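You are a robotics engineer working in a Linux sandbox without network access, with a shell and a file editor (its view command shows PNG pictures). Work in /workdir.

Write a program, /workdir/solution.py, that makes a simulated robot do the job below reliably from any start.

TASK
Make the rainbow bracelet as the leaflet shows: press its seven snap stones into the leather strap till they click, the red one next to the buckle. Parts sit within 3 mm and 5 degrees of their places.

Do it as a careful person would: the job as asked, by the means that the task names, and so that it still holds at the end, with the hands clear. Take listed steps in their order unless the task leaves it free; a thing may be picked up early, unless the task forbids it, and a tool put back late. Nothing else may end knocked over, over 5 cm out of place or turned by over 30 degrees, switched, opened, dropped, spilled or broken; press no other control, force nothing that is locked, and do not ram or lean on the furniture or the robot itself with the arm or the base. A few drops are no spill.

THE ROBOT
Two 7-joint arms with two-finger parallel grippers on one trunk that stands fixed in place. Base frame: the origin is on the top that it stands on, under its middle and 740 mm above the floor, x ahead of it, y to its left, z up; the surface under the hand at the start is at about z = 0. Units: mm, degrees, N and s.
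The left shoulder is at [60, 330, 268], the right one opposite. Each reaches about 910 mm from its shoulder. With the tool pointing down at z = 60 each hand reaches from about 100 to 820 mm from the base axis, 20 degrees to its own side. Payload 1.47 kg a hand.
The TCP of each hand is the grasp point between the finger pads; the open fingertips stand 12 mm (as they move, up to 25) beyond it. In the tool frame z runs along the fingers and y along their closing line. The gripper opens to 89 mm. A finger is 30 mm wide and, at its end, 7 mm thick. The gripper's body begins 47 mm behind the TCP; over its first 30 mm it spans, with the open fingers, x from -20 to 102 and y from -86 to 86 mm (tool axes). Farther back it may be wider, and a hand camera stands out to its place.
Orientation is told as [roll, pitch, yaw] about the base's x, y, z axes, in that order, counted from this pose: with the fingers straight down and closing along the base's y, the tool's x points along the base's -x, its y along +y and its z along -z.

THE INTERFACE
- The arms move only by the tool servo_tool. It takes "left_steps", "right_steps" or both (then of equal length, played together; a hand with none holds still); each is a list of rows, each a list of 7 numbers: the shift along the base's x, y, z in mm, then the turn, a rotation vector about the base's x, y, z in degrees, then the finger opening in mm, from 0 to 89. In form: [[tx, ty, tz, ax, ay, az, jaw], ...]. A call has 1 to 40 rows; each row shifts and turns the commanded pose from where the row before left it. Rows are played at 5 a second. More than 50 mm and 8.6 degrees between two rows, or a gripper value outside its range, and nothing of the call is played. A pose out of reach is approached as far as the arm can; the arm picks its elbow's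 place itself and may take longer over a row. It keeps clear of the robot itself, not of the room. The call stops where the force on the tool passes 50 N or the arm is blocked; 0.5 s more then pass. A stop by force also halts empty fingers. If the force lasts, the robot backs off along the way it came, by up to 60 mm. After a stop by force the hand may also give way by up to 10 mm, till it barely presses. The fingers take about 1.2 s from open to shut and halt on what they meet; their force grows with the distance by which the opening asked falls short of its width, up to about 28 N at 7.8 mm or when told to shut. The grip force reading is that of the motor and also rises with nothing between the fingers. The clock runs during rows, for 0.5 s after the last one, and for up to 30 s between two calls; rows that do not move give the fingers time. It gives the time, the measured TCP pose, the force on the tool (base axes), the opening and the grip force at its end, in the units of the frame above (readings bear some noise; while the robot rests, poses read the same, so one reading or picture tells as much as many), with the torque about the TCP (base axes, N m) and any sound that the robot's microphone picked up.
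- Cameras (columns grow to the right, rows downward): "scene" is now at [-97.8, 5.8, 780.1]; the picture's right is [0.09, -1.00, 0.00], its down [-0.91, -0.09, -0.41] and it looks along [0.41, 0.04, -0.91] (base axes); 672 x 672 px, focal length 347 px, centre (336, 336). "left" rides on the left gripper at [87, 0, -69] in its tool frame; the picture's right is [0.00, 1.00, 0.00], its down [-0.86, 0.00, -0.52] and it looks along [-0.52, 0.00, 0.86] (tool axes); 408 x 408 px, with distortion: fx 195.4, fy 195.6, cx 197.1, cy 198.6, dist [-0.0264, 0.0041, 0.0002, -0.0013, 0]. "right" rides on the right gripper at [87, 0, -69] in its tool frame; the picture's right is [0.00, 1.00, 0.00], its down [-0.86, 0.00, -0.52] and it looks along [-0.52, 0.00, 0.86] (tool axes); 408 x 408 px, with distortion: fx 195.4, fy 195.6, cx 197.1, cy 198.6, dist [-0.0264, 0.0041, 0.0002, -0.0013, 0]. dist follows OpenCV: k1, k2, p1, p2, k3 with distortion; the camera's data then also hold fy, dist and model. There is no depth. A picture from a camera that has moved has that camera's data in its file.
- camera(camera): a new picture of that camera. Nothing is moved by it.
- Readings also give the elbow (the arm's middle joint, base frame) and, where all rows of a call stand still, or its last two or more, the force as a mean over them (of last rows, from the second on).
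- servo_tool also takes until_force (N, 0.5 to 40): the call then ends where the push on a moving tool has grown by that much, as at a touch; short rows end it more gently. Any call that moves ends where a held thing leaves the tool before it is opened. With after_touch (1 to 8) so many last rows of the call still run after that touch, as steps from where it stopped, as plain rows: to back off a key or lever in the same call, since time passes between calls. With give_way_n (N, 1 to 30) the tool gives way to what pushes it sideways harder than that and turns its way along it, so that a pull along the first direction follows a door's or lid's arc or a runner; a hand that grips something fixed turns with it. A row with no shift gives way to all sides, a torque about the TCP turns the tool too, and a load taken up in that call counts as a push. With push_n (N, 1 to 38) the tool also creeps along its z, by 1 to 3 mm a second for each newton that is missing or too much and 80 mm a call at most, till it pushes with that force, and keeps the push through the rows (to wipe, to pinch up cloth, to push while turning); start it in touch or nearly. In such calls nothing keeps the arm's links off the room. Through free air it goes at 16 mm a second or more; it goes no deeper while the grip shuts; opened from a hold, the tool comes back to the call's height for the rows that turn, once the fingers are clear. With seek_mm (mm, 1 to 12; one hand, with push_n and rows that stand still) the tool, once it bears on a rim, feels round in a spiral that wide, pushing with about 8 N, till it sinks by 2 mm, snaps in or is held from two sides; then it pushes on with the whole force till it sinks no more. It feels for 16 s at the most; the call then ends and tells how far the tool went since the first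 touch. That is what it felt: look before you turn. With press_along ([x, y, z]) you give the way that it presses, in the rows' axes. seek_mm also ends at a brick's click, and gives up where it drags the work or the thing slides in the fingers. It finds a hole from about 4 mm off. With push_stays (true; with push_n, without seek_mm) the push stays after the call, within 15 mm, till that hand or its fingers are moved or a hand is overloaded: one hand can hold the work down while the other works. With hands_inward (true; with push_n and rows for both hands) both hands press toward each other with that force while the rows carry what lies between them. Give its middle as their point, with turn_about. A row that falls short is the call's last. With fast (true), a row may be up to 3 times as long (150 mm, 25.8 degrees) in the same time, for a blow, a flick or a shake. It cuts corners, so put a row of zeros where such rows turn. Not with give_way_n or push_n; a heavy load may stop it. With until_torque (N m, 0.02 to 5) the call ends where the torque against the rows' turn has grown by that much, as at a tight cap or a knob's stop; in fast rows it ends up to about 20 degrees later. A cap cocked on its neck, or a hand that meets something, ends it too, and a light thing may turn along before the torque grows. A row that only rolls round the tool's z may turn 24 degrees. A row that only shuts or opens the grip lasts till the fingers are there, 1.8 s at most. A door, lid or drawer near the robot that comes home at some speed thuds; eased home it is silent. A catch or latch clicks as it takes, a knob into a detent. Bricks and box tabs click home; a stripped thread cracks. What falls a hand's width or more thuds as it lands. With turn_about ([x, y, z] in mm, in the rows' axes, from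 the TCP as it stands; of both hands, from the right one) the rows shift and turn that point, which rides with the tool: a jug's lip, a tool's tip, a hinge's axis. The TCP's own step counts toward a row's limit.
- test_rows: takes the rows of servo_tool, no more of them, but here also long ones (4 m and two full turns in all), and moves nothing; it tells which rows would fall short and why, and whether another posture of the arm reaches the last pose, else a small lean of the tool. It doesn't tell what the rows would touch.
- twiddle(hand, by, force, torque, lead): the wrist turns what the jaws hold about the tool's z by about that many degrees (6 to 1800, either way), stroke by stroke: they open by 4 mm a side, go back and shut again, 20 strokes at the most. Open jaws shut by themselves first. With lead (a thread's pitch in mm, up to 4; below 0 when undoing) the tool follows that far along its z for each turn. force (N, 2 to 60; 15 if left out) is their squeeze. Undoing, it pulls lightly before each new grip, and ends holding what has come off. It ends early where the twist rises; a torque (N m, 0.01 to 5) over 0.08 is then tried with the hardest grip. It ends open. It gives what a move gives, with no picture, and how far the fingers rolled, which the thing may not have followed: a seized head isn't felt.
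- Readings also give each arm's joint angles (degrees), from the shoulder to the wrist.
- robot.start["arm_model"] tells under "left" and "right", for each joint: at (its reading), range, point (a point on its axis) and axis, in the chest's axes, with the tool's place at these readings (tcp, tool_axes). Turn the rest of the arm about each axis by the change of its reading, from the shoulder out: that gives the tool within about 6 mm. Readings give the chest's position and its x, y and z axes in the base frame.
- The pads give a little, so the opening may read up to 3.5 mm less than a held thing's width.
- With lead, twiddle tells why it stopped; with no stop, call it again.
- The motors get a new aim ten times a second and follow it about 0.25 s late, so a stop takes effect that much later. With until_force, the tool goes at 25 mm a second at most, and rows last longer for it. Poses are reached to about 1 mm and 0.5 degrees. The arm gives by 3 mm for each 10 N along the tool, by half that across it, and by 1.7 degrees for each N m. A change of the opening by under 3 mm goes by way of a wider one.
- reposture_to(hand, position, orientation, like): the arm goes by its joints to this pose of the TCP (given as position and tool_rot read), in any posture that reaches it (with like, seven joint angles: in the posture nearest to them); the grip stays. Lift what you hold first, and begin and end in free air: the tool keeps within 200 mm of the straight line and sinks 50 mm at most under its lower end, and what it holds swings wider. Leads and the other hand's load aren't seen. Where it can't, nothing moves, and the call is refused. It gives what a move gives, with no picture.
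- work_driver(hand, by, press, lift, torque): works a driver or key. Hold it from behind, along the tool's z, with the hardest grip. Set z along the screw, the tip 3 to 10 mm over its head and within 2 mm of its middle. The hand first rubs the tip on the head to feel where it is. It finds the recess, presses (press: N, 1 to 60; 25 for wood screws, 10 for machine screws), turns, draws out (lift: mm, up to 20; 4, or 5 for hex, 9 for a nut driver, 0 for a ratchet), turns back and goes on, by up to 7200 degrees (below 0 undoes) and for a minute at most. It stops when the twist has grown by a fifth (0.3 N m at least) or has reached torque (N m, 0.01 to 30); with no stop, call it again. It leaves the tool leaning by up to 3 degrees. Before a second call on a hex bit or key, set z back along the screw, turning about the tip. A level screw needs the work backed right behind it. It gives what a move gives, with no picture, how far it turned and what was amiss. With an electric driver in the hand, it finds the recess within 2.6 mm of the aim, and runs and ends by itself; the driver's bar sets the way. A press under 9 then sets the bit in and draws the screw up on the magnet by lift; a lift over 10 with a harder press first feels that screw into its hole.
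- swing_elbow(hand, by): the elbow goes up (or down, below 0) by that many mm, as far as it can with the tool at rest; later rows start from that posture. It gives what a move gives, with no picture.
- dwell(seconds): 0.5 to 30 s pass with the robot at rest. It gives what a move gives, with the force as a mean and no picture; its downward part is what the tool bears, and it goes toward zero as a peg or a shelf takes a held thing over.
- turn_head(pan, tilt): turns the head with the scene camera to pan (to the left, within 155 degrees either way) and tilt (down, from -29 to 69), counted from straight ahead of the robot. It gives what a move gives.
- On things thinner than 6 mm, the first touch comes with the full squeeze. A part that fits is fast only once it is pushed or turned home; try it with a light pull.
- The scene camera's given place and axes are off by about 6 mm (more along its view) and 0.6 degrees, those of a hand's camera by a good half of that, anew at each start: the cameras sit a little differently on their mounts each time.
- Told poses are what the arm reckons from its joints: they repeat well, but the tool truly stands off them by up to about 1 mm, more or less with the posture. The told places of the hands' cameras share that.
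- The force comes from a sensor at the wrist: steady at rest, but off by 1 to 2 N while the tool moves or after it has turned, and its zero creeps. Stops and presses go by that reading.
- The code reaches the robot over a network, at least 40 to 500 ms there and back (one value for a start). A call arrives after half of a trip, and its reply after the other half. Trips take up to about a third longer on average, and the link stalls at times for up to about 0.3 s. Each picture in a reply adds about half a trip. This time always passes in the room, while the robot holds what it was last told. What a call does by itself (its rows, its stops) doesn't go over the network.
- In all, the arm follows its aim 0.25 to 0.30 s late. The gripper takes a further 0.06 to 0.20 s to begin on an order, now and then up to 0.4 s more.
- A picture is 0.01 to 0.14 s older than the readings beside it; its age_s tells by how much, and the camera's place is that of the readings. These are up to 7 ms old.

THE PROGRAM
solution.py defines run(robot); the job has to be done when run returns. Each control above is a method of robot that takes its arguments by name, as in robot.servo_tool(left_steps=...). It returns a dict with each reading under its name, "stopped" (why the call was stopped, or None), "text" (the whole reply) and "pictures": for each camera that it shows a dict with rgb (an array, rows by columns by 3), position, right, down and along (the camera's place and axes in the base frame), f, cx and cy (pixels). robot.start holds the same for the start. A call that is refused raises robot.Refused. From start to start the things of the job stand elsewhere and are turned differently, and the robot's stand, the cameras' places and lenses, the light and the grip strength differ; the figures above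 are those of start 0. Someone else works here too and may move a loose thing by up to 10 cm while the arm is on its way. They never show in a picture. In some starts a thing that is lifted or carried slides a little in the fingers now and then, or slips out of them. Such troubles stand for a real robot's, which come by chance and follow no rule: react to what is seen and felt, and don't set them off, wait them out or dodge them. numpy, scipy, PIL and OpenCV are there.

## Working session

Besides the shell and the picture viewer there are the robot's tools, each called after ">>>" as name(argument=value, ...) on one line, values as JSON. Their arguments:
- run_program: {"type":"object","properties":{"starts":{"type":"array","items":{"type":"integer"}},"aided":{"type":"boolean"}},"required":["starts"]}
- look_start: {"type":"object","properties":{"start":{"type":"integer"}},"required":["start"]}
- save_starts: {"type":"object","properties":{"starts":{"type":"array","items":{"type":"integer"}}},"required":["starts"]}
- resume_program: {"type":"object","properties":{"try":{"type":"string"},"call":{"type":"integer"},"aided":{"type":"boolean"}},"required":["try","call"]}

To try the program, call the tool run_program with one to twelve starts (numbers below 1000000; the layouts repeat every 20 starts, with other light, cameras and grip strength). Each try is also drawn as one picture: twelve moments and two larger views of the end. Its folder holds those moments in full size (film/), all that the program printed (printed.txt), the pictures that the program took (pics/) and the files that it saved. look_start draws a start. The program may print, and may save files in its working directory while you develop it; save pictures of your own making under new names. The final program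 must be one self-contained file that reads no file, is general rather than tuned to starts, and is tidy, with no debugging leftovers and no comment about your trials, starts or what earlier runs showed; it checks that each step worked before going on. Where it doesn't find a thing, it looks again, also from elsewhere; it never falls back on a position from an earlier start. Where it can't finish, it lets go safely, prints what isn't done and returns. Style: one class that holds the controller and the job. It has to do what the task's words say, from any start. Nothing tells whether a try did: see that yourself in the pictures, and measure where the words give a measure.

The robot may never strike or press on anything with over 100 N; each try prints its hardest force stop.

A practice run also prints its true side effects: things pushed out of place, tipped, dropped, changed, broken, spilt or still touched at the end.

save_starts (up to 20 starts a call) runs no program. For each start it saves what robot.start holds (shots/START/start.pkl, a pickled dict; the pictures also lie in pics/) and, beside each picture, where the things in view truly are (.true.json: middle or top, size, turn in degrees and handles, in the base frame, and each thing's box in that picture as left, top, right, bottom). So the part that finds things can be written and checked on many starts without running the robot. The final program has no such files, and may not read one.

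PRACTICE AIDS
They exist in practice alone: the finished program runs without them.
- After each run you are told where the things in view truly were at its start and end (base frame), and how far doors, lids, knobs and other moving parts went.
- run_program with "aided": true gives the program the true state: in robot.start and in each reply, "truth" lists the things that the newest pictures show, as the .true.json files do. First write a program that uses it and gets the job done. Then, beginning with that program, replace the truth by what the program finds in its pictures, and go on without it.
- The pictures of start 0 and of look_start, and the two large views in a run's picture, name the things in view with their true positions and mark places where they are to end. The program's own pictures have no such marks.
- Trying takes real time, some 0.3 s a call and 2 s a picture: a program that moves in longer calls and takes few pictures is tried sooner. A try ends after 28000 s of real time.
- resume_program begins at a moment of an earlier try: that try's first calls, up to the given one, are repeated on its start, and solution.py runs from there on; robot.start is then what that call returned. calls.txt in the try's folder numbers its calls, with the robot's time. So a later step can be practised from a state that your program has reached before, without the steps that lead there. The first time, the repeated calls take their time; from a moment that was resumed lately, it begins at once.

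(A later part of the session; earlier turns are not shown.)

View /workdir/pics/a.png

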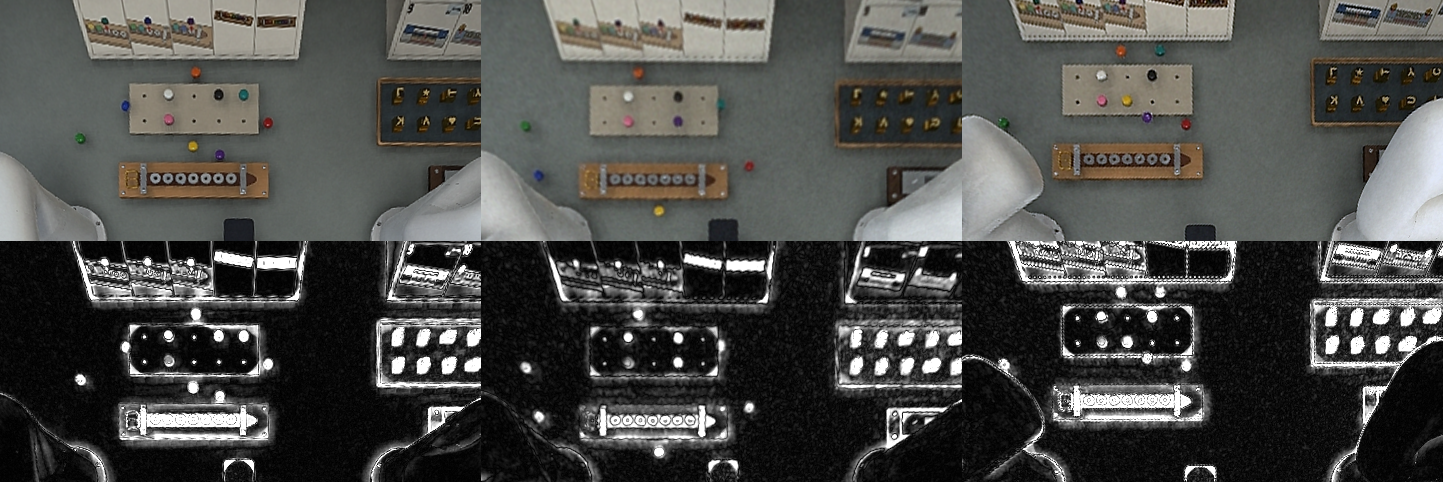

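```bash
cd /workdir && ls -la . src dev runs && cat src/a_head.py src/b_geom.py src/c_cam.py
```

```text
.:
total 40
drwxr-xr-x  8 agent agent 4096 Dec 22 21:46 .
drwxr-xr-x 22 root  root  4096 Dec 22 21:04 ..
drwxr-xr-x  2 agent agent 4096 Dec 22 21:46 dev
drwxr-xr-x  2 agent agent 4096 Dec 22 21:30 pics
drwxr-xr-x  8 agent agent 4096 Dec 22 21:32 runs
drwxr-xr-x 62 agent agent 4096 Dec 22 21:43 shots
-rw-r--r--  1 agent agent 4678 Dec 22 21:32 solution.py
drwxr-xr-x  2 agent agent 4096 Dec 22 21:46 src
drwxr-xr-x  3 agent agent 4096 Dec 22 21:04 start0

dev:
total 56
drwxr-xr-x 2 agent agent  4096 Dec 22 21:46 .
drwxr-xr-x 8 agent agent  4096 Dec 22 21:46 ..
-rw-r--r-- 1 agent agent  2085 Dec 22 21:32 base.py
-rw-r--r-- 1 agent agent  1840 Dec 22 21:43 cam.py
-rw-r--r-- 1 agent agent   322 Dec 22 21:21 mont.py
-rw-r--r-- 1 agent agent   658 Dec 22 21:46 off.py
-rw-r--r-- 1 agent agent   517 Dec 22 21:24 pk.py
-rw-r--r-- 1 agent agent 21761 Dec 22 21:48 sol.py
-rw-r--r-- 1 agent agent  1971 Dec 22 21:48 t.py

runs:
total 32
drwxr-xr-x 8 agent agent 4096 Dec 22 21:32 .
drwxr-xr-x 8 agent agent 4096 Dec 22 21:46 ..
drwxr-xr-x 3 agent agent 4096 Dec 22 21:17 002_start3
drwxr-xr-x 4 agent agent 4096 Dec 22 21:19 003_start3
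drwxr-xr-x 4 agent agent 4096 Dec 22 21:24 004_start0
drwxr-xr-x 4 agent agent 4096 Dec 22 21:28 005_start0
drwxr-xr-x 4 agent agent 4096 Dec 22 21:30 006_start3
drwxr-xr-x 4 agent agent 4096 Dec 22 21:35 007_start3

src:
total 36
drwxr-xr-x 2 agent agent  4096 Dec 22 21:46 .
drwxr-xr-x 8 agent agent  4096 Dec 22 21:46 ..
-rw-r--r-- 1 agent agent  2376 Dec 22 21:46 a_head.py
-rw-r--r-- 1 agent agent  2142 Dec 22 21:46 b_geom.py
-rw-r--r-- 1 agent agent  3410 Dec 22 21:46 c_cam.py
-rw-r--r-- 1 agent agent 11665 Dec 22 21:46 d_find.py
-rw-r--r-- 1 agent agent  2168 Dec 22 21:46 e_world.py
"""Makes the rainbow bracelet: presses seven snap stones into the sockets of the strap.

Units are mm, degrees and N, in the base frame. A tool pose is [x, y, z, tilt about x,
tilt about y, yaw]; a flat frame is [x, y, heading]. A stone is given by its crown (the
middle of the circle where dome and rim meet) and its axis (from the stud to the dome).
"""
import itertools
import re
from types import SimpleNamespace as Record

import cv2
import numpy as np
from scipy import ndimage
from scipy.optimize import least_squares
from scipy.spatial.transform import Rotation

# The leaflet's order from the buckle on. Hue, its tolerance, saturation and brightness
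# hold for a picture that is balanced on the table's colour.
RAINBOW = {
    "red": (1, 8, 0.76, 1.15),
    "orange": (18, 7, 0.80, 1.55),
    "yellow": (47, 9, 0.78, 1.7),
    "green": (121, 25, 0.58, 0.9),
    "teal": (177, 22, 0.62, 0.9),
    "blue": (230, 17, 0.70, 1.1),
    "purple": (270, 21, 0.58, 0.9),
}

# Sizes of the kit's parts.
STONE_RADIUS, RIM_HEIGHT = 10.0, 6.0
STUD_RADIUS, STUD_LENGTH = 2.7, 4.0
DOME_RADIUS, DOME_HEIGHT = 9.5, 6.0
SOCKET_RADIUS, HOLE_RADIUS, SOCKET_PITCH, SOCKET_TOP = 10.2, 3.5, 25.0, 21.7
BOARD_HALF, BOARD_TOP, STRAP_TOP = (35.0, 150.0), 14.0, 17.0
PAD_HALF, PAD_TOP = (50.0, 130.0), 8.0
LEAFLET_HALF, LEAFLET_TOP, LEAFLET_SLANT = 210.0, 265.0, 0.66

# The robot.
SHOULDERS = {"left": np.array([60.0, 330.0, 268.0]), "right": np.array([60.0, -330.0, 268.0])}
TOOL_DOWN = np.diag([-1.0, 1.0, -1.0])
UP = np.array([0.0, 0.0, 1.0])
TIP = 25.1  # from the TCP to the fingertips at small openings
JAW_WIDE, JAW_PICK, JAW_RELEASE, JAW_SHUT = 89.0, 28.0, 25.0, 0.0
CLEAR_ROWS = 232  # rows of a hand's picture that the fingers never cover


class BraceletMaker:
    """Finds the kit, plans grips and routes, and snaps the stones in one by one."""

    def __init__(self, robot):
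        self.robot = robot
        self.state = dict(robot.start)
        self.jaw = dict.fromkeys(SHOULDERS, JAW_WIDE)
        self.mounts = {camera: np.zeros(6) for camera in ("scene", *SHOULDERS)}
        self.table_colour = {}
        self.board = None  # its y axis points to the buckle once the hands have seen it
        self.pad = None
        self.leaflets = []
        self.loose = []  # places of everything of a stone's size that lies about
        self.seated = []
        self.sounds = []

    # ---------------------------------------------------------------- geometry

    @staticmethod
    def _turn(vector):
        return Rotation.from_rotvec(vector, degrees=True).as_matrix()

    @staticmethod
    def _unit(vectors):
        return vectors / np.linalg.norm(vectors, axis=-1, keepdims=True)

    @staticmethod
    def _wrap(angle):
        return (angle + 180) % 360 - 180

    @staticmethod
    def _circle(count):
        angles = np.linspace(0, 2 * np.pi, count, endpoint=False)
        return np.c_[np.cos(angles), np.sin(angles)]

    @staticmethod
    def _grid(half_x, half_y, step):
        spans = [np.arange(-half, half + step / 2, step) for half in (half_x, half_y)]
        return np.stack(np.meshgrid(*spans, indexing="ij"), -1)

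    def _placed(self, frame, points, z):
        """Points of a flat frame as points of the base frame at height z."""
        flat = np.asarray(points, float) @ self._turn(frame[2] * UP)[:, :2].T
        return flat + [frame[0], frame[1], z]

    def _sockets(self, board):
        """The sockets' top middles, from the buckle on."""
        along = SOCKET_PITCH * (len(RAINBOW) // 2 - np.arange(len(RAINBOW)))
        return self._placed(board, np.c_[0 * along, along], SOCKET_TOP)

    def _tilt_to(self, axis):
        """The level rotation vector that turns the vertical into this axis."""
        level = np.cross(UP, axis) + [1e-12, 0, 0]
        return self._unit(level) * np.degrees(np.arctan2(np.linalg.norm(level), axis[2]))

    @staticmethod
    def _dome_extent(cosine):
        """How far the dome reaches from the crown in a direction at this cosine to the axis."""
        return np.sqrt(DOME_RADIUS ** 2 * np.maximum(1 - cosine ** 2, 0)
                       + (DOME_HEIGHT * np.maximum(cosine, 0)) ** 2)

    def _crown_height(self, axis):
        """The crown's height over the lowest point of a stone with this axis."""
        sine = np.hypot(axis[0], axis[1])
        return max((RIM_HEIGHT + STUD_LENGTH) * axis[2] + STUD_RADIUS * sine,
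                   max(RIM_HEIGHT * axis[2], 0) + STONE_RADIUS * sine,
                   self._dome_extent(-axis[2]))

    # ---------------------------------------------------------------- cameras

    def _look(self, camera):
        """A new picture, balanced so that the table is a light grey-green."""
        shot = self.robot.camera(camera=camera)["pictures"][camera]
        view = Record(
            camera=camera, rgb=shot["rgb"].astype(np.float32),
            position=np.array(shot["position"], float),
            axes=np.array([shot["right"], shot["down"], shot["along"]], float),
            lens=np.array([[shot["f"], 0, shot["cx"]],
                           [0, shot.get("fy", shot["f"]), shot["cy"]], [0, 0, 1.0]]),
            dist=np.array(shot.get("dist", np.zeros(5)), float))
        if camera not in self.table_colour:
            points = self._placed((150, 0, 0), self._grid(220, 280, 8), 0).reshape(-1, 3)
            for thing in self._obstacles():
                points = points[self._distance(thing, points) > 12]
            points = points[self._in_view(view, points)]
            self.table_colour[camera] = np.median(self._sample(view, view.rgb, points), axis=0)
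        view.rgb *= np.float32([0.96, 1, 0.96]) / self.table_colour[camera]
        return view

    def _stand(self, view, mount=None):
        """The camera's place and axes, corrected for how it sits on its mount."""
        mount = self.mounts[view.camera] if mount is None else mount
        return view.position + mount[:3] @ view.axes, self._turn(mount[3:]) @ view.axes

    def _project(self, view, points, mount=None):
        position, axes = self._stand(view, mount)
        local = (points - position) @ axes.T
        x, y = np.moveaxis(np.clip(local[..., :2] / np.maximum(local[..., 2:], 1), -3, 3), -1, 0)
        k1, k2, p1, p2, k3 = view.dist
        r = x * x + y * y
        gain = 1 + r * (k1 + r * (k2 + r * k3))
        bent = np.stack([x * gain + 2 * p1 * x * y + p2 * (r + 2 * x * x),
                         y * gain + 2 * p2 * x * y + p1 * (r + 2 * y * y)], -1)
        return bent * view.lens.diagonal()[:2] + view.lens[:2, 2]

    def _rays(self, view, pixels):
        flat = cv2.undistortPoints(np.reshape(pixels, (-1, 1, 2)).astype(float), view.lens, view.dist)
        return self._unit(np.c_[flat[:, 0], np.ones(len(flat))] @ self._stand(view)[1])

    def _on_level(self, view, pixels, z):
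        position, rays = self._stand(view)[0], self._rays(view, pixels)
        return position + rays * (z - position[2]) / np.minimum(rays[:, 2:], -1e-3)

    def _in_view(self, view, points):
        rows, columns = view.rgb.shape[:2]
        pixels = self._project(view, points)
        limits = [columns - 2, rows - 2 if view.camera == "scene" else CLEAR_ROWS]
        return ((pixels > 1) & (pixels < limits)).all(-1)

    def _sample(self, view, image, points):
        """What an image of this view holds at a list or a grid of points."""
        pixels = self._project(view, points).astype(np.float32)
        values = cv2.remap(image, pixels.reshape(len(pixels), -1, 2), None, cv2.INTER_CUBIC,
                           borderMode=cv2.BORDER_REPLICATE)
        return values.reshape(pixels.shape[:-1] + image.shape[2:])

    @staticmethod
    def _hsv(rgb):
        red, green, blue = np.moveaxis(rgb, -1, 0)
        hue = np.degrees(np.arctan2(0.866 * (green - blue), red - (green + blue) / 2))
        value = rgb.max(-1)
        return hue, (value - rgb.min(-1)) / (value + 0.02), value
```

```bash
cd /workdir && cat src/d_find.py src/e_world.py
```

```text
    # ---------------------------------------------------------------- finding the kit

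    def _match(self, view, image, outline, z, around, half, step, turns, count=1):
        """Best places, as (score, frame), of a flat outline at height z near a frame.

        The outline is rows of a point and the direction in which the image gets brighter.
        """
        cells = self._grid(*half, step)
        points = self._placed(around, cells, z)
        plan = np.log(np.maximum(self._sample(view, image, points), 0) + 0.1)
        slopes = np.array([ndimage.gaussian_filter(plan, 1.0, order) for order in ((1, 0), (0, 1))])
        slopes *= self._in_view(view, points) / (np.hypot(*slopes) + 0.03)
        size = int(np.hypot(*outline[:, :2].T).max() / step) + 2
        scores, headings = np.full(plan.shape, -1.0), np.zeros(plan.shape)
        for turn in turns:
            rotation = self._turn(turn * UP)[:2, :2]
            places = np.round(outline[:, :2] @ rotation.T / step).astype(int) + size
            score = 0
            for slope, weights in zip(slopes, rotation @ outline[:, 2:].T):
                kernel = np.zeros((2 * size + 1,) * 2, np.float32)
                np.add.at(kernel, tuple(places.T), weights / len(outline))
                score = score + cv2.filter2D(slope, -1, kernel, borderType=cv2.BORDER_CONSTANT)
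            headings[score > scores] = around[2] + turn
            scores = np.maximum(scores, score)
        found = []
        for _ in range(count):
            best = np.unravel_index(scores.argmax(), scores.shape)
            found.append((scores[best], np.r_[points[best][:2], headings[best]]))
            scores[np.linalg.norm(cells - cells[best], axis=-1) < 1.6 * size * step] = -1
        return found

    def _socket_outline(self):
        ring = self._circle(24)
        rows = [np.c_[middle[:2] + radius * ring, sign * ring]
                for middle in self._sockets((0, 0, 0))
                for radius, sign in ((SOCKET_RADIUS, -1), (HOLE_RADIUS, 1))]
        return np.vstack(rows)

    @staticmethod
    def _box_outline(half_x, half_y):
        rows = [(sign * half_x, y, -sign, 0) for sign in (-1, 1) for y in np.arange(1 - half_y, half_y, 2)]
        rows += [(x, sign * half_y, 0, -sign) for sign in (-1, 1) for x in np.arange(1 - half_x, half_x, 2)]
        return np.array(rows, float)

    def _find_box(self, view, image, half, top):
        """A flat box of known size that is brighter than the table in this image, or None."""
        outline = self._box_outline(*half)
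        frame = self._match(view, image, outline, top, (320, 0, 0), (340, 520), 4, range(-90, 90, 3))[0][1]
        score, frame = self._match(view, image, outline, top, frame, np.add(half, 16), 1,
                                   np.arange(-3, 3.1, 0.5))[0]
        return frame if score > 0.2 else None

    def _find_board(self, view):
        """The wooden board by its outline, then exactly by its sockets; or None."""
        wood = np.maximum(view.rgb[..., 0] - view.rgb[..., 2], 0.25)
        frame = self._find_box(view, wood, BOARD_HALF, BOARD_TOP)
        return None if frame is None else self._find_sockets(view, frame, 10)

    def _find_sockets(self, view, near, slack):
        score, frame = self._match(view, view.rgb.min(-1), self._socket_outline(), SOCKET_TOP, near,
                                   (12 + slack, 87 + slack), 1, range(-4, 5))[0]
        return frame if score > 0.3 else None

    def _socket_pixels(self, view, board):
        """The exact middles of the sockets that show cleanly, as (number, pixel)."""
        ring, radii = self._circle(48), np.arange(-3, 3.01, 0.1) + SOCKET_RADIUS
        found = []
        for number, middle in enumerate(self._sockets(board)):
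            points = self._placed((*middle[:2], 0), ring[:, None] * radii[:, None], SOCKET_TOP)
            profiles = self._sample(view, view.rgb.min(-1), points)
            edge = ring * radii[ndimage.gaussian_filter1d(profiles, 3, order=1).argmin(1), None]
            fit = least_squares(lambda q: np.hypot(*(edge - q[:2]).T) - q[2], [0, 0, SOCKET_RADIUS],
                                loss="cauchy", f_scale=0.25)
            if self._in_view(view, points[:, 40]).all() and np.percentile(abs(fit.fun), 70) < 0.3:
                found.append((number, self._project(view, middle + [*fit.x[:2], 0])))
        return found

    def _buckle_lead(self, view, board):
        """How much more brass shows at the board's +y end than at its -y end."""
        shares = []
        for end in (122, -122):
            points = self._placed(board, self._grid(20, 15, 0.5) + [0, end], STRAP_TOP)
            hue, saturation, _ = self._hsv(self._sample(view, view.rgb, points))
            shares.append(np.mean((abs(hue - 48) < 11) & (saturation > 0.5) & self._in_view(view, points)))
        return shares[0] - shares[1]

    def _find_leaflets(self, view):
        """Frames at the middle of each leaflet's foot: a bright edge that ends on both sides."""
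        outline = [(0, y, 1 if abs(y) < LEAFLET_HALF else -1, 0) for y in np.arange(-249, 250, 2)]
        outline += [(x, side * LEAFLET_HALF, 0, -side) for side in (-1, 1) for x in range(2, 12)]
        found = self._match(view, view.rgb[..., 2].copy(), np.array(outline, float), 2, (450, -150, 0),
                            (250, 800), 2, np.arange(-12, 12.1, 0.75), count=4)
        leaflets = []
        for score, frame in found:
            paper, table = (np.median(self._sample(view, view.rgb, self._placed(
                frame, self._grid(8, 180, 4) + [ahead, 0], 0))) for ahead in (22, -30))
            if score > 0.3 and paper > 1.25 * max(table, 0.9) and table > 0.6:
                leaflets.append(frame)
        return leaflets

    def _behind_leaflet(self, view, point):
        sight = np.linspace(point, self._stand(view)[0], 100)
        sight = sight[sight[:, 2] < LEAFLET_TOP]
        return any(self._distance(self._leaflet_block(frame), sight).min() < 0 for frame in self.leaflets)

    def _find_lumps(self, view):
        """Places of all spots of a stone's size that stand out from the table or the pad."""
        points = self._placed((300, 0, 0), self._grid(320, 560, 2), 14)
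        plan = np.clip(100 * self._sample(view, view.rgb, points), 0, 255).astype(np.uint8)
        ground = cv2.medianBlur(plan, 25)
        odd = (cv2.absdiff(plan, ground) / (ground + 10.0)).max(-1) > 0.17
        odd = ndimage.binary_opening(ndimage.binary_fill_holes(odd), np.hypot(*self._grid(2, 2, 1).T) < 2.5)
        _, _, stats, middles = cv2.connectedComponentsWithStats(odd.astype(np.uint8))
        places = [points[round(row), round(column)]
                  for (column, row), box in zip(middles[1:], stats[1:]) if box[4] > 35 and max(box[2:4]) < 17]
        board = self._block(self.board, BOARD_HALF, BOARD_TOP)
        return [place for place in places
                if self._distance(board, place) > 0 and not self._behind_leaflet(view, place)]

    # ---------------------------------------------------------------- finding stones

    def _find_domes(self, view, colour, height=13.0):
        """Round spots of this colour and of a dome's size, the likeliest first."""
        own_hue, tolerance, own_saturation, own_value = RAINBOW[colour]
        hue, saturation, value = self._hsv(cv2.GaussianBlur(view.rgb, (0, 0), 0.6))
        mask = ((abs(self._wrap(hue - own_hue)) < tolerance) & (saturation > own_saturation - 0.24)
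                & (value > own_value * (0.55 if view.camera == "scene" else 0.3)))
        position, axes = self._stand(view)
        domes = []
        for contour in cv2.findContours(mask.astype(np.uint8), cv2.RETR_LIST, cv2.CHAIN_APPROX_NONE)[0]:
            if len(contour) < 8:
                continue
            hull = cv2.convexHull(contour)
            inside = cv2.fillConvexPoly(np.zeros(mask.shape, np.uint8), hull, 1) > 0
            pixels = np.argwhere(inside)[:, ::-1]
            place = self._on_level(view, pixels.mean(0), height)[0]
            spread = np.linalg.eigvalsh(np.cov(self._rays(view, pixels).T))[1:]
            narrow, wide = 2 * np.sqrt(abs(spread)) * np.linalg.norm(place - position) / DOME_RADIUS
            filled = mask[inside].mean()
            if 0.6 < wide < 1.45 and narrow > 0.38 and filled > 0.6 and not self._behind_leaflet(view, place):
                doubt = (abs(wide - 1) + 0.5 * abs(narrow - 0.9) + 1 - filled
                         + 2 * max(own_saturation - np.median(saturation[inside]), 0)
                         + abs(np.median(self._wrap(hue[inside] - own_hue))) / tolerance / 2
                         + max(1 - np.median(value[inside]) / own_value, 0))
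                domes.append(Record(place=place, pixel=pixels.mean(0), hull=hull[:, 0], doubt=doubt))
        return sorted(domes, key=lambda dome: dome.doubt)

    def _tint(self, view, colour):
        """An image that is bright where the picture has this colour."""
        hue, saturation, value = self._hsv(view.rgb)
        off = np.radians(hue - RAINBOW[colour][0])
        return saturation * value * np.maximum(np.cos(off) - abs(np.sin(off)), 0)

    def _silhouette(self, view, colour, dome):
        """The planes through the camera that touch the dome, as its place and their normals."""
        ring = self._circle(48)
        extents = ((dome.hull - dome.pixel) @ ring.T).max(0) + 0.3
        rough = (extents / np.maximum(ring @ ring.T, 1e-3)).min(1)
        radii = rough[:, None] + np.arange(-2.5, 2.51, 0.1)
        pixels = dome.pixel + ring[:, None] * radii[..., None]
        profiles = ndimage.map_coordinates(self._tint(view, colour), [pixels[..., 1], pixels[..., 0]])
        falls = ndimage.gaussian_filter(profiles, (0.7, 4), (0, 1), mode=("wrap", "nearest"))
        rays = self._rays(view, pixels[np.arange(len(ring)), falls.argmin(1)])
        middle = self._unit(rays.mean(0))
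        sideways = ring @ np.linalg.svd(middle[None])[2][1:]
        slopes = (rays @ sideways.T / (rays @ middle)[:, None]).max(0)
        return self._stand(view)[0], self._unit(sideways - slopes[:, None] * middle)

    def _fit_stone(self, silhouettes, near):
        """The stone that explains silhouettes from several sides, with its misfit in mm."""
        def solve(shape, starts):
            def misfit(q):
                crown, axis = shape(q)
                gaps = [normals @ (crown - camera) + self._dome_extent(normals @ axis) + q[5]
                        for camera, normals in silhouettes]
                return np.r_[np.concatenate(gaps), q[5], 1e-4 * q[2:5]]
            fit = min((least_squares(misfit, start, loss="soft_l1", f_scale=0.2) for start in starts),
                      key=lambda result: result.cost)
            crown, axis = shape(fit.x)
            return Record(crown=crown, axis=axis, misfit=np.sqrt(np.mean(fit.fun ** 2))), fit.x

        def axis_of(q):
            return self._turn([q[3], q[4], 0]) @ UP

        free, values = solve(lambda q: (q[:3], axis_of(q)),
                             [np.r_[near, 30 * way, 0] for way in self._circle(4)])
        upright = free.axis[2] > np.cos(np.radians(14))
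        levels = np.array([0, PAD_TOP, BOARD_TOP, STRAP_TOP, SOCKET_TOP] + upright * [PAD_TOP - STUD_LENGTH])
        foot = free.crown[2] - self._crown_height(free.axis)
        level = levels[abs(levels - foot).argmin()]

        def resting(q):
            axis = UP if upright else axis_of(q)
            return np.r_[q[:2], level + self._crown_height(axis)], axis

        rested = solve(resting, [values])[0]
        return rested if abs(level - foot) < 2.1 and rested.misfit < free.misfit + 0.25 else free

    # ---------------------------------------------------------------- room for the gripper

    def _block(self, frame, half, top, offset=(0, 0), radius=0.0, slant=0.0):
        """An obstacle: an upright or slanting prism over a rectangle grown by a radius."""
        return Record(middle=self._placed(frame, offset, 0), axes=self._turn(frame[2] * UP),
                      half=half, top=top, radius=radius, slant=slant)

    def _leaflet_block(self, frame):
        return self._block(frame, (90, LEAFLET_HALF), LEAFLET_TOP, (90, 0), 3, LEAFLET_SLANT)

    def _post(self, place, radius, top):
        return self._block((place[0], place[1], 0), (0, 0), top, radius=radius)

    @staticmethod
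    def _distance(block, points):
        """The level distance of points from an obstacle, below zero inside it."""
        local = (points - block.middle) @ block.axes
        x = abs(local[..., 0] - block.slant * local[..., 2]) - block.half[0]
        y = abs(local[..., 1]) - block.half[1]
        return np.hypot(np.maximum(x, 0), np.maximum(y, 0)) + np.minimum(np.maximum(x, y), 0) - block.radius

    def _obstacles(self):
        """Everything known to stand on the table."""
        things = [self._post((0, 0), 45, 70)] + [self._post(place, 62, 268) for place in SHOULDERS.values()]
        things += [self._leaflet_block(frame) for frame in self.leaflets]
        things += [self._post(place, STONE_RADIUS + 2, place[2] + 8) for place in self.loose]
        if self.pad is not None:
            things.append(self._block(self.pad, PAD_HALF, PAD_TOP))
        if self.board is not None:
            things += [self._block(self.board, BOARD_HALF, BOARD_TOP),
                       self._block(self.board, (12.5, 125), STRAP_TOP),
                       self._block(self.board, (18, 15), 20, (0, 122))]
            things += [self._block(self.board, (30, 6), 21, (0, end)) for end in (-97.5, 97.5)]
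            for colour, socket in zip(RAINBOW, self._sockets(self.board)):
                filled = (RIM_HEIGHT + DOME_HEIGHT) * (colour in self.seated)
                things.append(self._post(socket, STONE_RADIUS, SOCKET_TOP + filled))
        return things
```

```bash
cd /workdir && cat dev/cam.py dev/off.py dev/t.py dev/base.py dev/pk.py; cat solution.py
```

```text
import numpy as np, cv2, pickle, json
from PIL import Image
def load(f,c=None):
    if f.endswith('.png'):
        p=json.load(open(f[:-4]+'.json')); p={k:(np.array(v) if isinstance(v,list) else v) for k,v in p.items()}; p['rgb']=np.array(Image.open(f).convert('RGB')); return p
    r=pickle.load(open(f,'rb')); return r['pictures'][c or list(r['pictures'])[0]]
def KD(p): return np.array([[p['f'],0,p['cx']],[0,p.get('fy',p['f']),p['cy']],[0,0,1.]]),np.array(p.get('dist',np.zeros(5)),float)
def AX(p): return np.array([p['right'],p['down'],p['along']],float)
def proj(p,X):
    X=np.asarray(X,float); c=(X-p['position'])@AX(p).T; K,d=KD(p)
    x,y=c[...,0]/c[...,2],c[...,1]/c[...,2]; r=x*x+y*y; g=1+d[0]*r+d[1]*r*r
    return np.stack([K[0,0]*(x*g+2*d[2]*x*y+d[3]*(r+2*x*x))+K[0,2],K[1,1]*(y*g+d[2]*(r+2*y*y)+2*d[3]*x*y)+K[1,2]],-1)
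def ray(p,uv):
    K,d=KD(p); n=cv2.undistortPoints(np.asarray(uv,float).reshape(-1,1,2),K,d).reshape(-1,2)
    v=np.c_[n,np.ones(len(n))]@AX(p); return v/np.linalg.norm(v,axis=1)[:,None]
def onz(p,uv,z):
    v=ray(p,uv); return p['position']+v*((z-p['position'][2])/v[:,2])[:,None]
def tri(obs):
    A=np.zeros((3,3));b=np.zeros(3)
    for p,uv in obs:
        v=ray(p,uv)[0];M=np.eye(3)-np.outer(v,v);A+=M;b+=M@p['position']
    X=np.linalg.solve(A,b); return X,[np.round(proj(p,X)-uv,1) for p,uv in obs]
def rect(p,xr,yr,z,s):
    xs=np.arange(xr[1],xr[0],-s);ys=np.arange(yr[1],yr[0],-s)
    X,Y=np.meshgrid(xs,ys,indexing='ij');uv=proj(p,np.stack([X,Y,0*X+z],-1)).astype(np.float32)
    return cv2.remap(p['rgb'],uv[...,0],uv[...,1],cv2.INTER_CUBIC)
def truth(s):
    T={}
    for c in ('scene','left','right'):
        for t in json.load(open(f'/workdir/shots/{s}/pics/000_{c}.true.json'))['things']: T.setdefault(t['name'],t if c=='scene' else {k:v for k,v in t.items() if k!='box'})
    return T
import sys,glob,types,time
sys.path.insert(0,'/workdir/dev')
from cam import *
src=''.join(open(f).read() for f in sorted(glob.glob('/workdir/src/[a-y]_*.py')))
open('/workdir/dev/sol.py','w').write(src)
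import sol
from sol import *
np.set_printoptions(suppress=True,precision=2,linewidth=200)
class Fake:
    def __init__(s,start): s.start=start; s.next=None
    def camera(s,camera): return {'pictures':{camera:s.next if s.next is not None else s.start['pictures'][camera]}}
def maker(s):
    return BraceletMaker(Fake(pickle.load(open(f'/workdir/shots/{s}/start.pkl','rb'))))
def view(m,p,c):
    m.robot.next=p; v=m._look(c); m.robot.next=None; return v
from off import *
ims=[]
for s in (0,29,19):
    m=maker(s); v=m._look('scene')
    points = m._placed((300, 0, 0), m._grid(240, 480, 2), 14)
    plan = np.clip(100 * m._sample(v, v.rgb, points), 0, 255).astype(np.uint8)
    ground = cv2.medianBlur(plan, 25)
    odd = (cv2.absdiff(plan, ground) / (ground + 10.0)).max(-1)
    ims.append(np.vstack([plan[::-1,::-1],np.dstack([np.clip(odd*500,0,255).astype(np.uint8)[::-1,::-1]]*3)]))
Image.fromarray(np.hstack(ims)).save('../pics/a.png')
m=maker(0); v=m._look('scene'); m.board=np.array([175,90,0.]); m.pad=np.array([320,90,0.])
m.mounts['left']=np.array([3.02,1.5+3.5*.518,.3-3.5*.855,.316,.258,-.04])
d='/workdir/runs/004_start0/'
V={n:view(m,load(d+n+'.pkl'),'left') for n in 'a1 a2 a3 a4 g1 g2 g3 b1 b2 b3 j60'.split()}
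obs=[(V[n],k,px) for n in ('a1','a2','a3','a4') for k,px in m._socket_pixels(V[n],m._find_sockets(V[n],m.board,10))]
def res(q): return np.r_[np.concatenate([m._project(v,m._sockets(q[6:])[k],q[:6])-px for v,k,px in obs])/.3,q[:3]/3,q[3:6]/.4]
f=least_squares(res,np.r_[np.zeros(6),m.board]); print(len(obs),f.x,f.fun.std()*.3); m.mounts['left']=f.x[:6]
T=truth(0)
for c in ('yellow','purple','green','blue'):
    X=np.array(T[c+' snap stone']['centre']); S={}
    for n,v in V.items():
        D=[x for x in m._find_domes(v,c) if np.linalg.norm(x.place[:2]-X[:2])<15]
        if D: S[n]=m._silhouette(v,c,D[0])
    print(c,X,list(S))
    for r,h in ((9.5,6),(9.3,6),(9.3,5),(9.3,7)):
        sol.DOME_RADIUS,sol.DOME_HEIGHT=r,h
        def mis(q):
            a=m._turn([q[3],q[4],0])@UP
            return np.concatenate([N@(q[:3]-C)+m._dome_extent(N@a)+q[5] for C,N in S.values()])
        f=least_squares(mis,np.r_[X,0,0,0.],loss='soft_l1',f_scale=.2); print('  ',r,h,f.x,f.fun.std().round(3))
    sol.DOME_RADIUS,sol.DOME_HEIGHT=9.5,6
    for a,b in list(itertools.combinations(S,2))[:6]:
        r=m._fit_stone([S[a],S[b]],X); print('     ',a,b,r.crown,m._tilt_to(r.axis),round(r.misfit,2))
import numpy as np, pickle, cv2
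from scipy.spatial.transform import Rotation as Rot
R0=np.diag([-1.,1,-1])
def RPY(r): return Rot.from_euler('xyz',r,degrees=True).as_matrix()@R0
class B:
    def __init__(s,robot):
        s.r=robot; s.st=dict(robot.start); s.jaw={h:min(89,s.st[h+'_finger_gap']) for h in('left','right')}; s.n=0
        s.cmd={h:s.pose(h) for h in s.jaw}; s.keys=set(robot.start)
    def upd(s,r):
        s.st.update(r); return r
    def pose(s,h): return np.array(s.st[h+'_position'],float),RPY(s.st[h+'_tool_rot'])
    def rows(s,h,p,rpy=None,jaw=None,step=40,ang=8):
        p0,Ra=s.cmd[h]; Rb=Ra if rpy is None else RPY(rpy)
        rv=Rot.from_matrix(Rb@Ra.T).as_rotvec(degrees=True); d=np.array(p)-p0
        n=int(max(1,np.ceil(np.linalg.norm(d)/step),np.ceil(np.linalg.norm(rv)/ang)))
        if jaw is not None: s.jaw[h]=jaw
        return [[*map(float,d/n),*map(float,rv/n),float(s.jaw[h])]]*n
    def go(s,h,p,rpy=None,jaw=None,step=40,ang=8,**k):
        return s.servo(h,s.rows(h,p,rpy,jaw,step,ang),**k)
    def servo(s,h,rows,**k):
        s.jaw[h]=rows[-1][6]
        r=s.upd(s.r.servo_tool(**{h+'_steps':rows},**k))
        p,R=s.cmd[h]
        for w in rows: p=p+w[:3]; R=Rot.from_rotvec(w[3:6],degrees=True).as_matrix()@R
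        s.cmd[h]=(p,R)
        if r['stopped'] or 'push_n' in k: s.cmd[h]=(np.r_[p[:2],s.pose(h)[0][2]] if 'seek_mm' not in k else s.pose(h)[0],R)
        s.show(h,r,'cmd %s %s'%(np.round(p,1),k)); return r
    def show(s,h,r,t=''):
        print(t,'t',r.get('clock'),'p',r[h+'_position'],r[h+'_tool_rot'],'F',r[h+'_force'],'gap',r[h+'_finger_gap'],r[h+'_grip_force'],(r['stopped'] or '')[:90],{k:v for k,v in r.items() if k not in s.keys and 'allow' not in k and 'stopped' not in k and 'mean' not in k} or '')
    def pic(s,c,name,thing=None):
        r=s.r.camera(camera=c); s.upd(r)
        pickle.dump(dict(s.st),open(f'{name}.pkl','wb'))
        for t in r.get('truth',[]) if thing else []:
            if t['name'].startswith(thing): print('   TRUE',name,t['name'],t['centre'],t['tilt'])
        return r['pictures'][c]
import sys; sys.path.insert(0,'/workdir/dev')
from cam import *
out=sys.argv[1]; size=int(sys.argv[2]); cols=int(sys.argv[3]); fs=sys.argv[4:]
rows=(len(fs)+cols-1)//cols
W=Image.new('RGB',(cols*size,rows*size))
for i,f in enumerate(fs):
    f,*c=f.split(':'); im=Image.fromarray(load(f if '.' in f[-4:] else f+'.pkl')['rgb'])
    if c:
        u,v,h=map(int,c[0].split(',')); im=im.crop((u-h,v-h,u+h,v+h))
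    W.paste(im.resize((size,size),Image.BICUBIC),((i%cols)*size,(i//cols)*size))
W.save('/workdir/pics/'+out)
import numpy as np, pickle, cv2
from scipy.spatial.transform import Rotation as Rot
R0=np.diag([-1.,1,-1])
def RPY(r): return Rot.from_euler('xyz',r,degrees=True).as_matrix()@R0
class B:
    def __init__(s,robot):
        s.r=robot; s.st=dict(robot.start); s.jaw={h:min(89,s.st[h+'_finger_gap']) for h in('left','right')}; s.n=0
        s.cmd={h:s.pose(h) for h in s.jaw}; s.keys=set(robot.start)
    def upd(s,r):
        s.st.update(r); return r
    def pose(s,h): return np.array(s.st[h+'_position'],float),RPY(s.st[h+'_tool_rot'])
    def rows(s,h,p,rpy=None,jaw=None,step=40,ang=8):
        p0,Ra=s.cmd[h]; Rb=Ra if rpy is None else RPY(rpy)
        rv=Rot.from_matrix(Rb@Ra.T).as_rotvec(degrees=True); d=np.array(p)-p0
        n=int(max(1,np.ceil(np.linalg.norm(d)/step),np.ceil(np.linalg.norm(rv)/ang)))
        if jaw is not None: s.jaw[h]=jaw
        return [[*map(float,d/n),*map(float,rv/n),float(s.jaw[h])]]*n
    def go(s,h,p,rpy=None,jaw=None,step=40,ang=8,**k):
        return s.servo(h,s.rows(h,p,rpy,jaw,step,ang),**k)
    def servo(s,h,rows,**k):
        s.jaw[h]=rows[-1][6]
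        r=s.upd(s.r.servo_tool(**{h+'_steps':rows},**k))
        p,R=s.cmd[h]
        for w in rows: p=p+w[:3]; R=Rot.from_rotvec(w[3:6],degrees=True).as_matrix()@R
        s.cmd[h]=(p,R)
        if r['stopped'] or 'push_n' in k: s.cmd[h]=(np.r_[p[:2],s.pose(h)[0][2]] if 'seek_mm' not in k else s.pose(h)[0],R)
        s.show(h,r,'cmd %s %s'%(np.round(p,1),k)); return r
    def show(s,h,r,t=''):
        print(t,'t',r.get('clock'),'p',r[h+'_position'],r[h+'_tool_rot'],'F',r[h+'_force'],'gap',r[h+'_finger_gap'],r[h+'_grip_force'],(r['stopped'] or '')[:90],{k:v for k,v in r.items() if k not in s.keys and 'allow' not in k and 'stopped' not in k and 'mean' not in k} or '')
    def pic(s,c,name,thing=None):
        r=s.r.camera(camera=c); s.upd(r)
        pickle.dump(dict(s.st),open(f'{name}.pkl','wb'))
        for t in r.get('truth',[]) if thing else []:
            if t['name'].startswith(thing): print('   TRUE',name,t['name'],t['centre'],t['tilt'])
        return r['pictures'][c]
import re
def run(robot):
    b=B(robot); L='left'; R='right'
    b.go(R,[300,-330,330],[0,0,-20])
    b.go(L,[250,150,330],[0,0,90])
    def tst(h,pts,jaw):
        p=b.cmd[h][0]; rows=[]
        for q in pts:
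            rows.append([*map(float,np.array(q[:3])-p),*(q[3:] or [0,0,0]),jaw]); p=np.array(q[:3])
        t=robot.test_rows(**{h+'_steps':rows})['text']
        m=re.findall(r'short by ([\d.]+)',t)
        return 'ok' if not m else m[-1]+('B' if 'body' in t else 'J' if 'at its end' in t else '?'+t[40:110])+('+' if 'another posture of the arm reaches' in t else '')
    for yaw in (90,105,120,135,150):
        b.go(L,[180,0,130],[0,0,yaw],jaw=25)
        for y in (30,7,-18,-43):
            print('TEST',yaw,y,[tst(L,[(x,y,130),(x,y,45)],25) for x in (78,81,84,87)])
    def pick(n,p,yaw,z=0,off=0):
        p=np.array(p)+off*np.array([-np.cos(np.radians(yaw)),-np.sin(np.radians(yaw))])
        b.go(L,[*p,80],[0,0,yaw],jaw=30); b.pic(L,n+'0',n)
        b.go(L,[*p,30+z],step=15)
        b.servo(L,[[0,0,0,0,0,0,0]]); b.pic(L,n+'2',n)
        b.go(L,[*p,80],step=15)
    def over(n,p,yaw,off=0):
        p=np.array(p)+off*np.array([-np.cos(np.radians(yaw)),-np.sin(np.radians(yaw))])
        b.go(L,[130,p[1],80],[0,0,yaw]);b.go(L,[*p,80]); b.go(L,[*p,56],step=10); b.pic(L,n+'3',n)
    def leave(n):
        b.servo(L,[[0,0,0,0,0,0,25]]); b.servo(L,[[0,0,10,0,0,0,25]]*3); b.pic(L,n+'6',n)
    n='teal'; pick(n,[245,-60],90,4); over(n,[75,40],90)
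    for i in range(26):
        r=b.servo(L,[[0,0,-.5 if i else -4,0,0,0,0]])
        if 'snap' in r['text']: break
    for i in range(26):
        r=b.servo(L,[[0,0,.5,0,0,0,0]])
        if 'pop' in r['text']: break
    b.servo(L,[[0,0,-1,0,0,0,0]]*20,until_force=12)
    leave(n); b.go(L,[140,40,85])
    n='red'; pick(n,[195,-60],90,4,11); over(n,[75,15],135,11)
    b.servo(L,[[0,0,-1,0,0,0,0]]*16,until_force=12)
    leave(n); b.go(L,[140,40,85])
    b.go(L,[150,100,85],[0,0,90],jaw=22);b.go(L,[75,90,60]); b.servo(L,[[0,0,-1,0,0,0,22]]*26,until_force=3)
    b.go(L,[75,90,60]);b.go(L,[75,90,60],jaw=32); b.servo(L,[[0,0,-1,0,0,0,32]]*26,until_force=3);b.go(L,[75,90,90])
    b.go(L,[250,250,150],[0,0,90])
    for p in [(181,351),(187,374),(236,375),(150,250)]:
        for dy in (-90,0,90):
            print('TEST near',p,90+dy,[tst(L,[(250,250,150,0,0,dy),(270,300,120,0,l,0),(*p,90),(*p,30)],30) for l in (0,10,20,30)])
    b.go(L,[250,450,330],[0,0,90])
    for p in [(181,351),(187,374),(236,375),(150,250)]:
        print('TEST far',p,[tst(R,[(250,0,200,0,0,dy),(*p,90),(*p,30)],30) for dy in (20,-70,-160,-250)])
```

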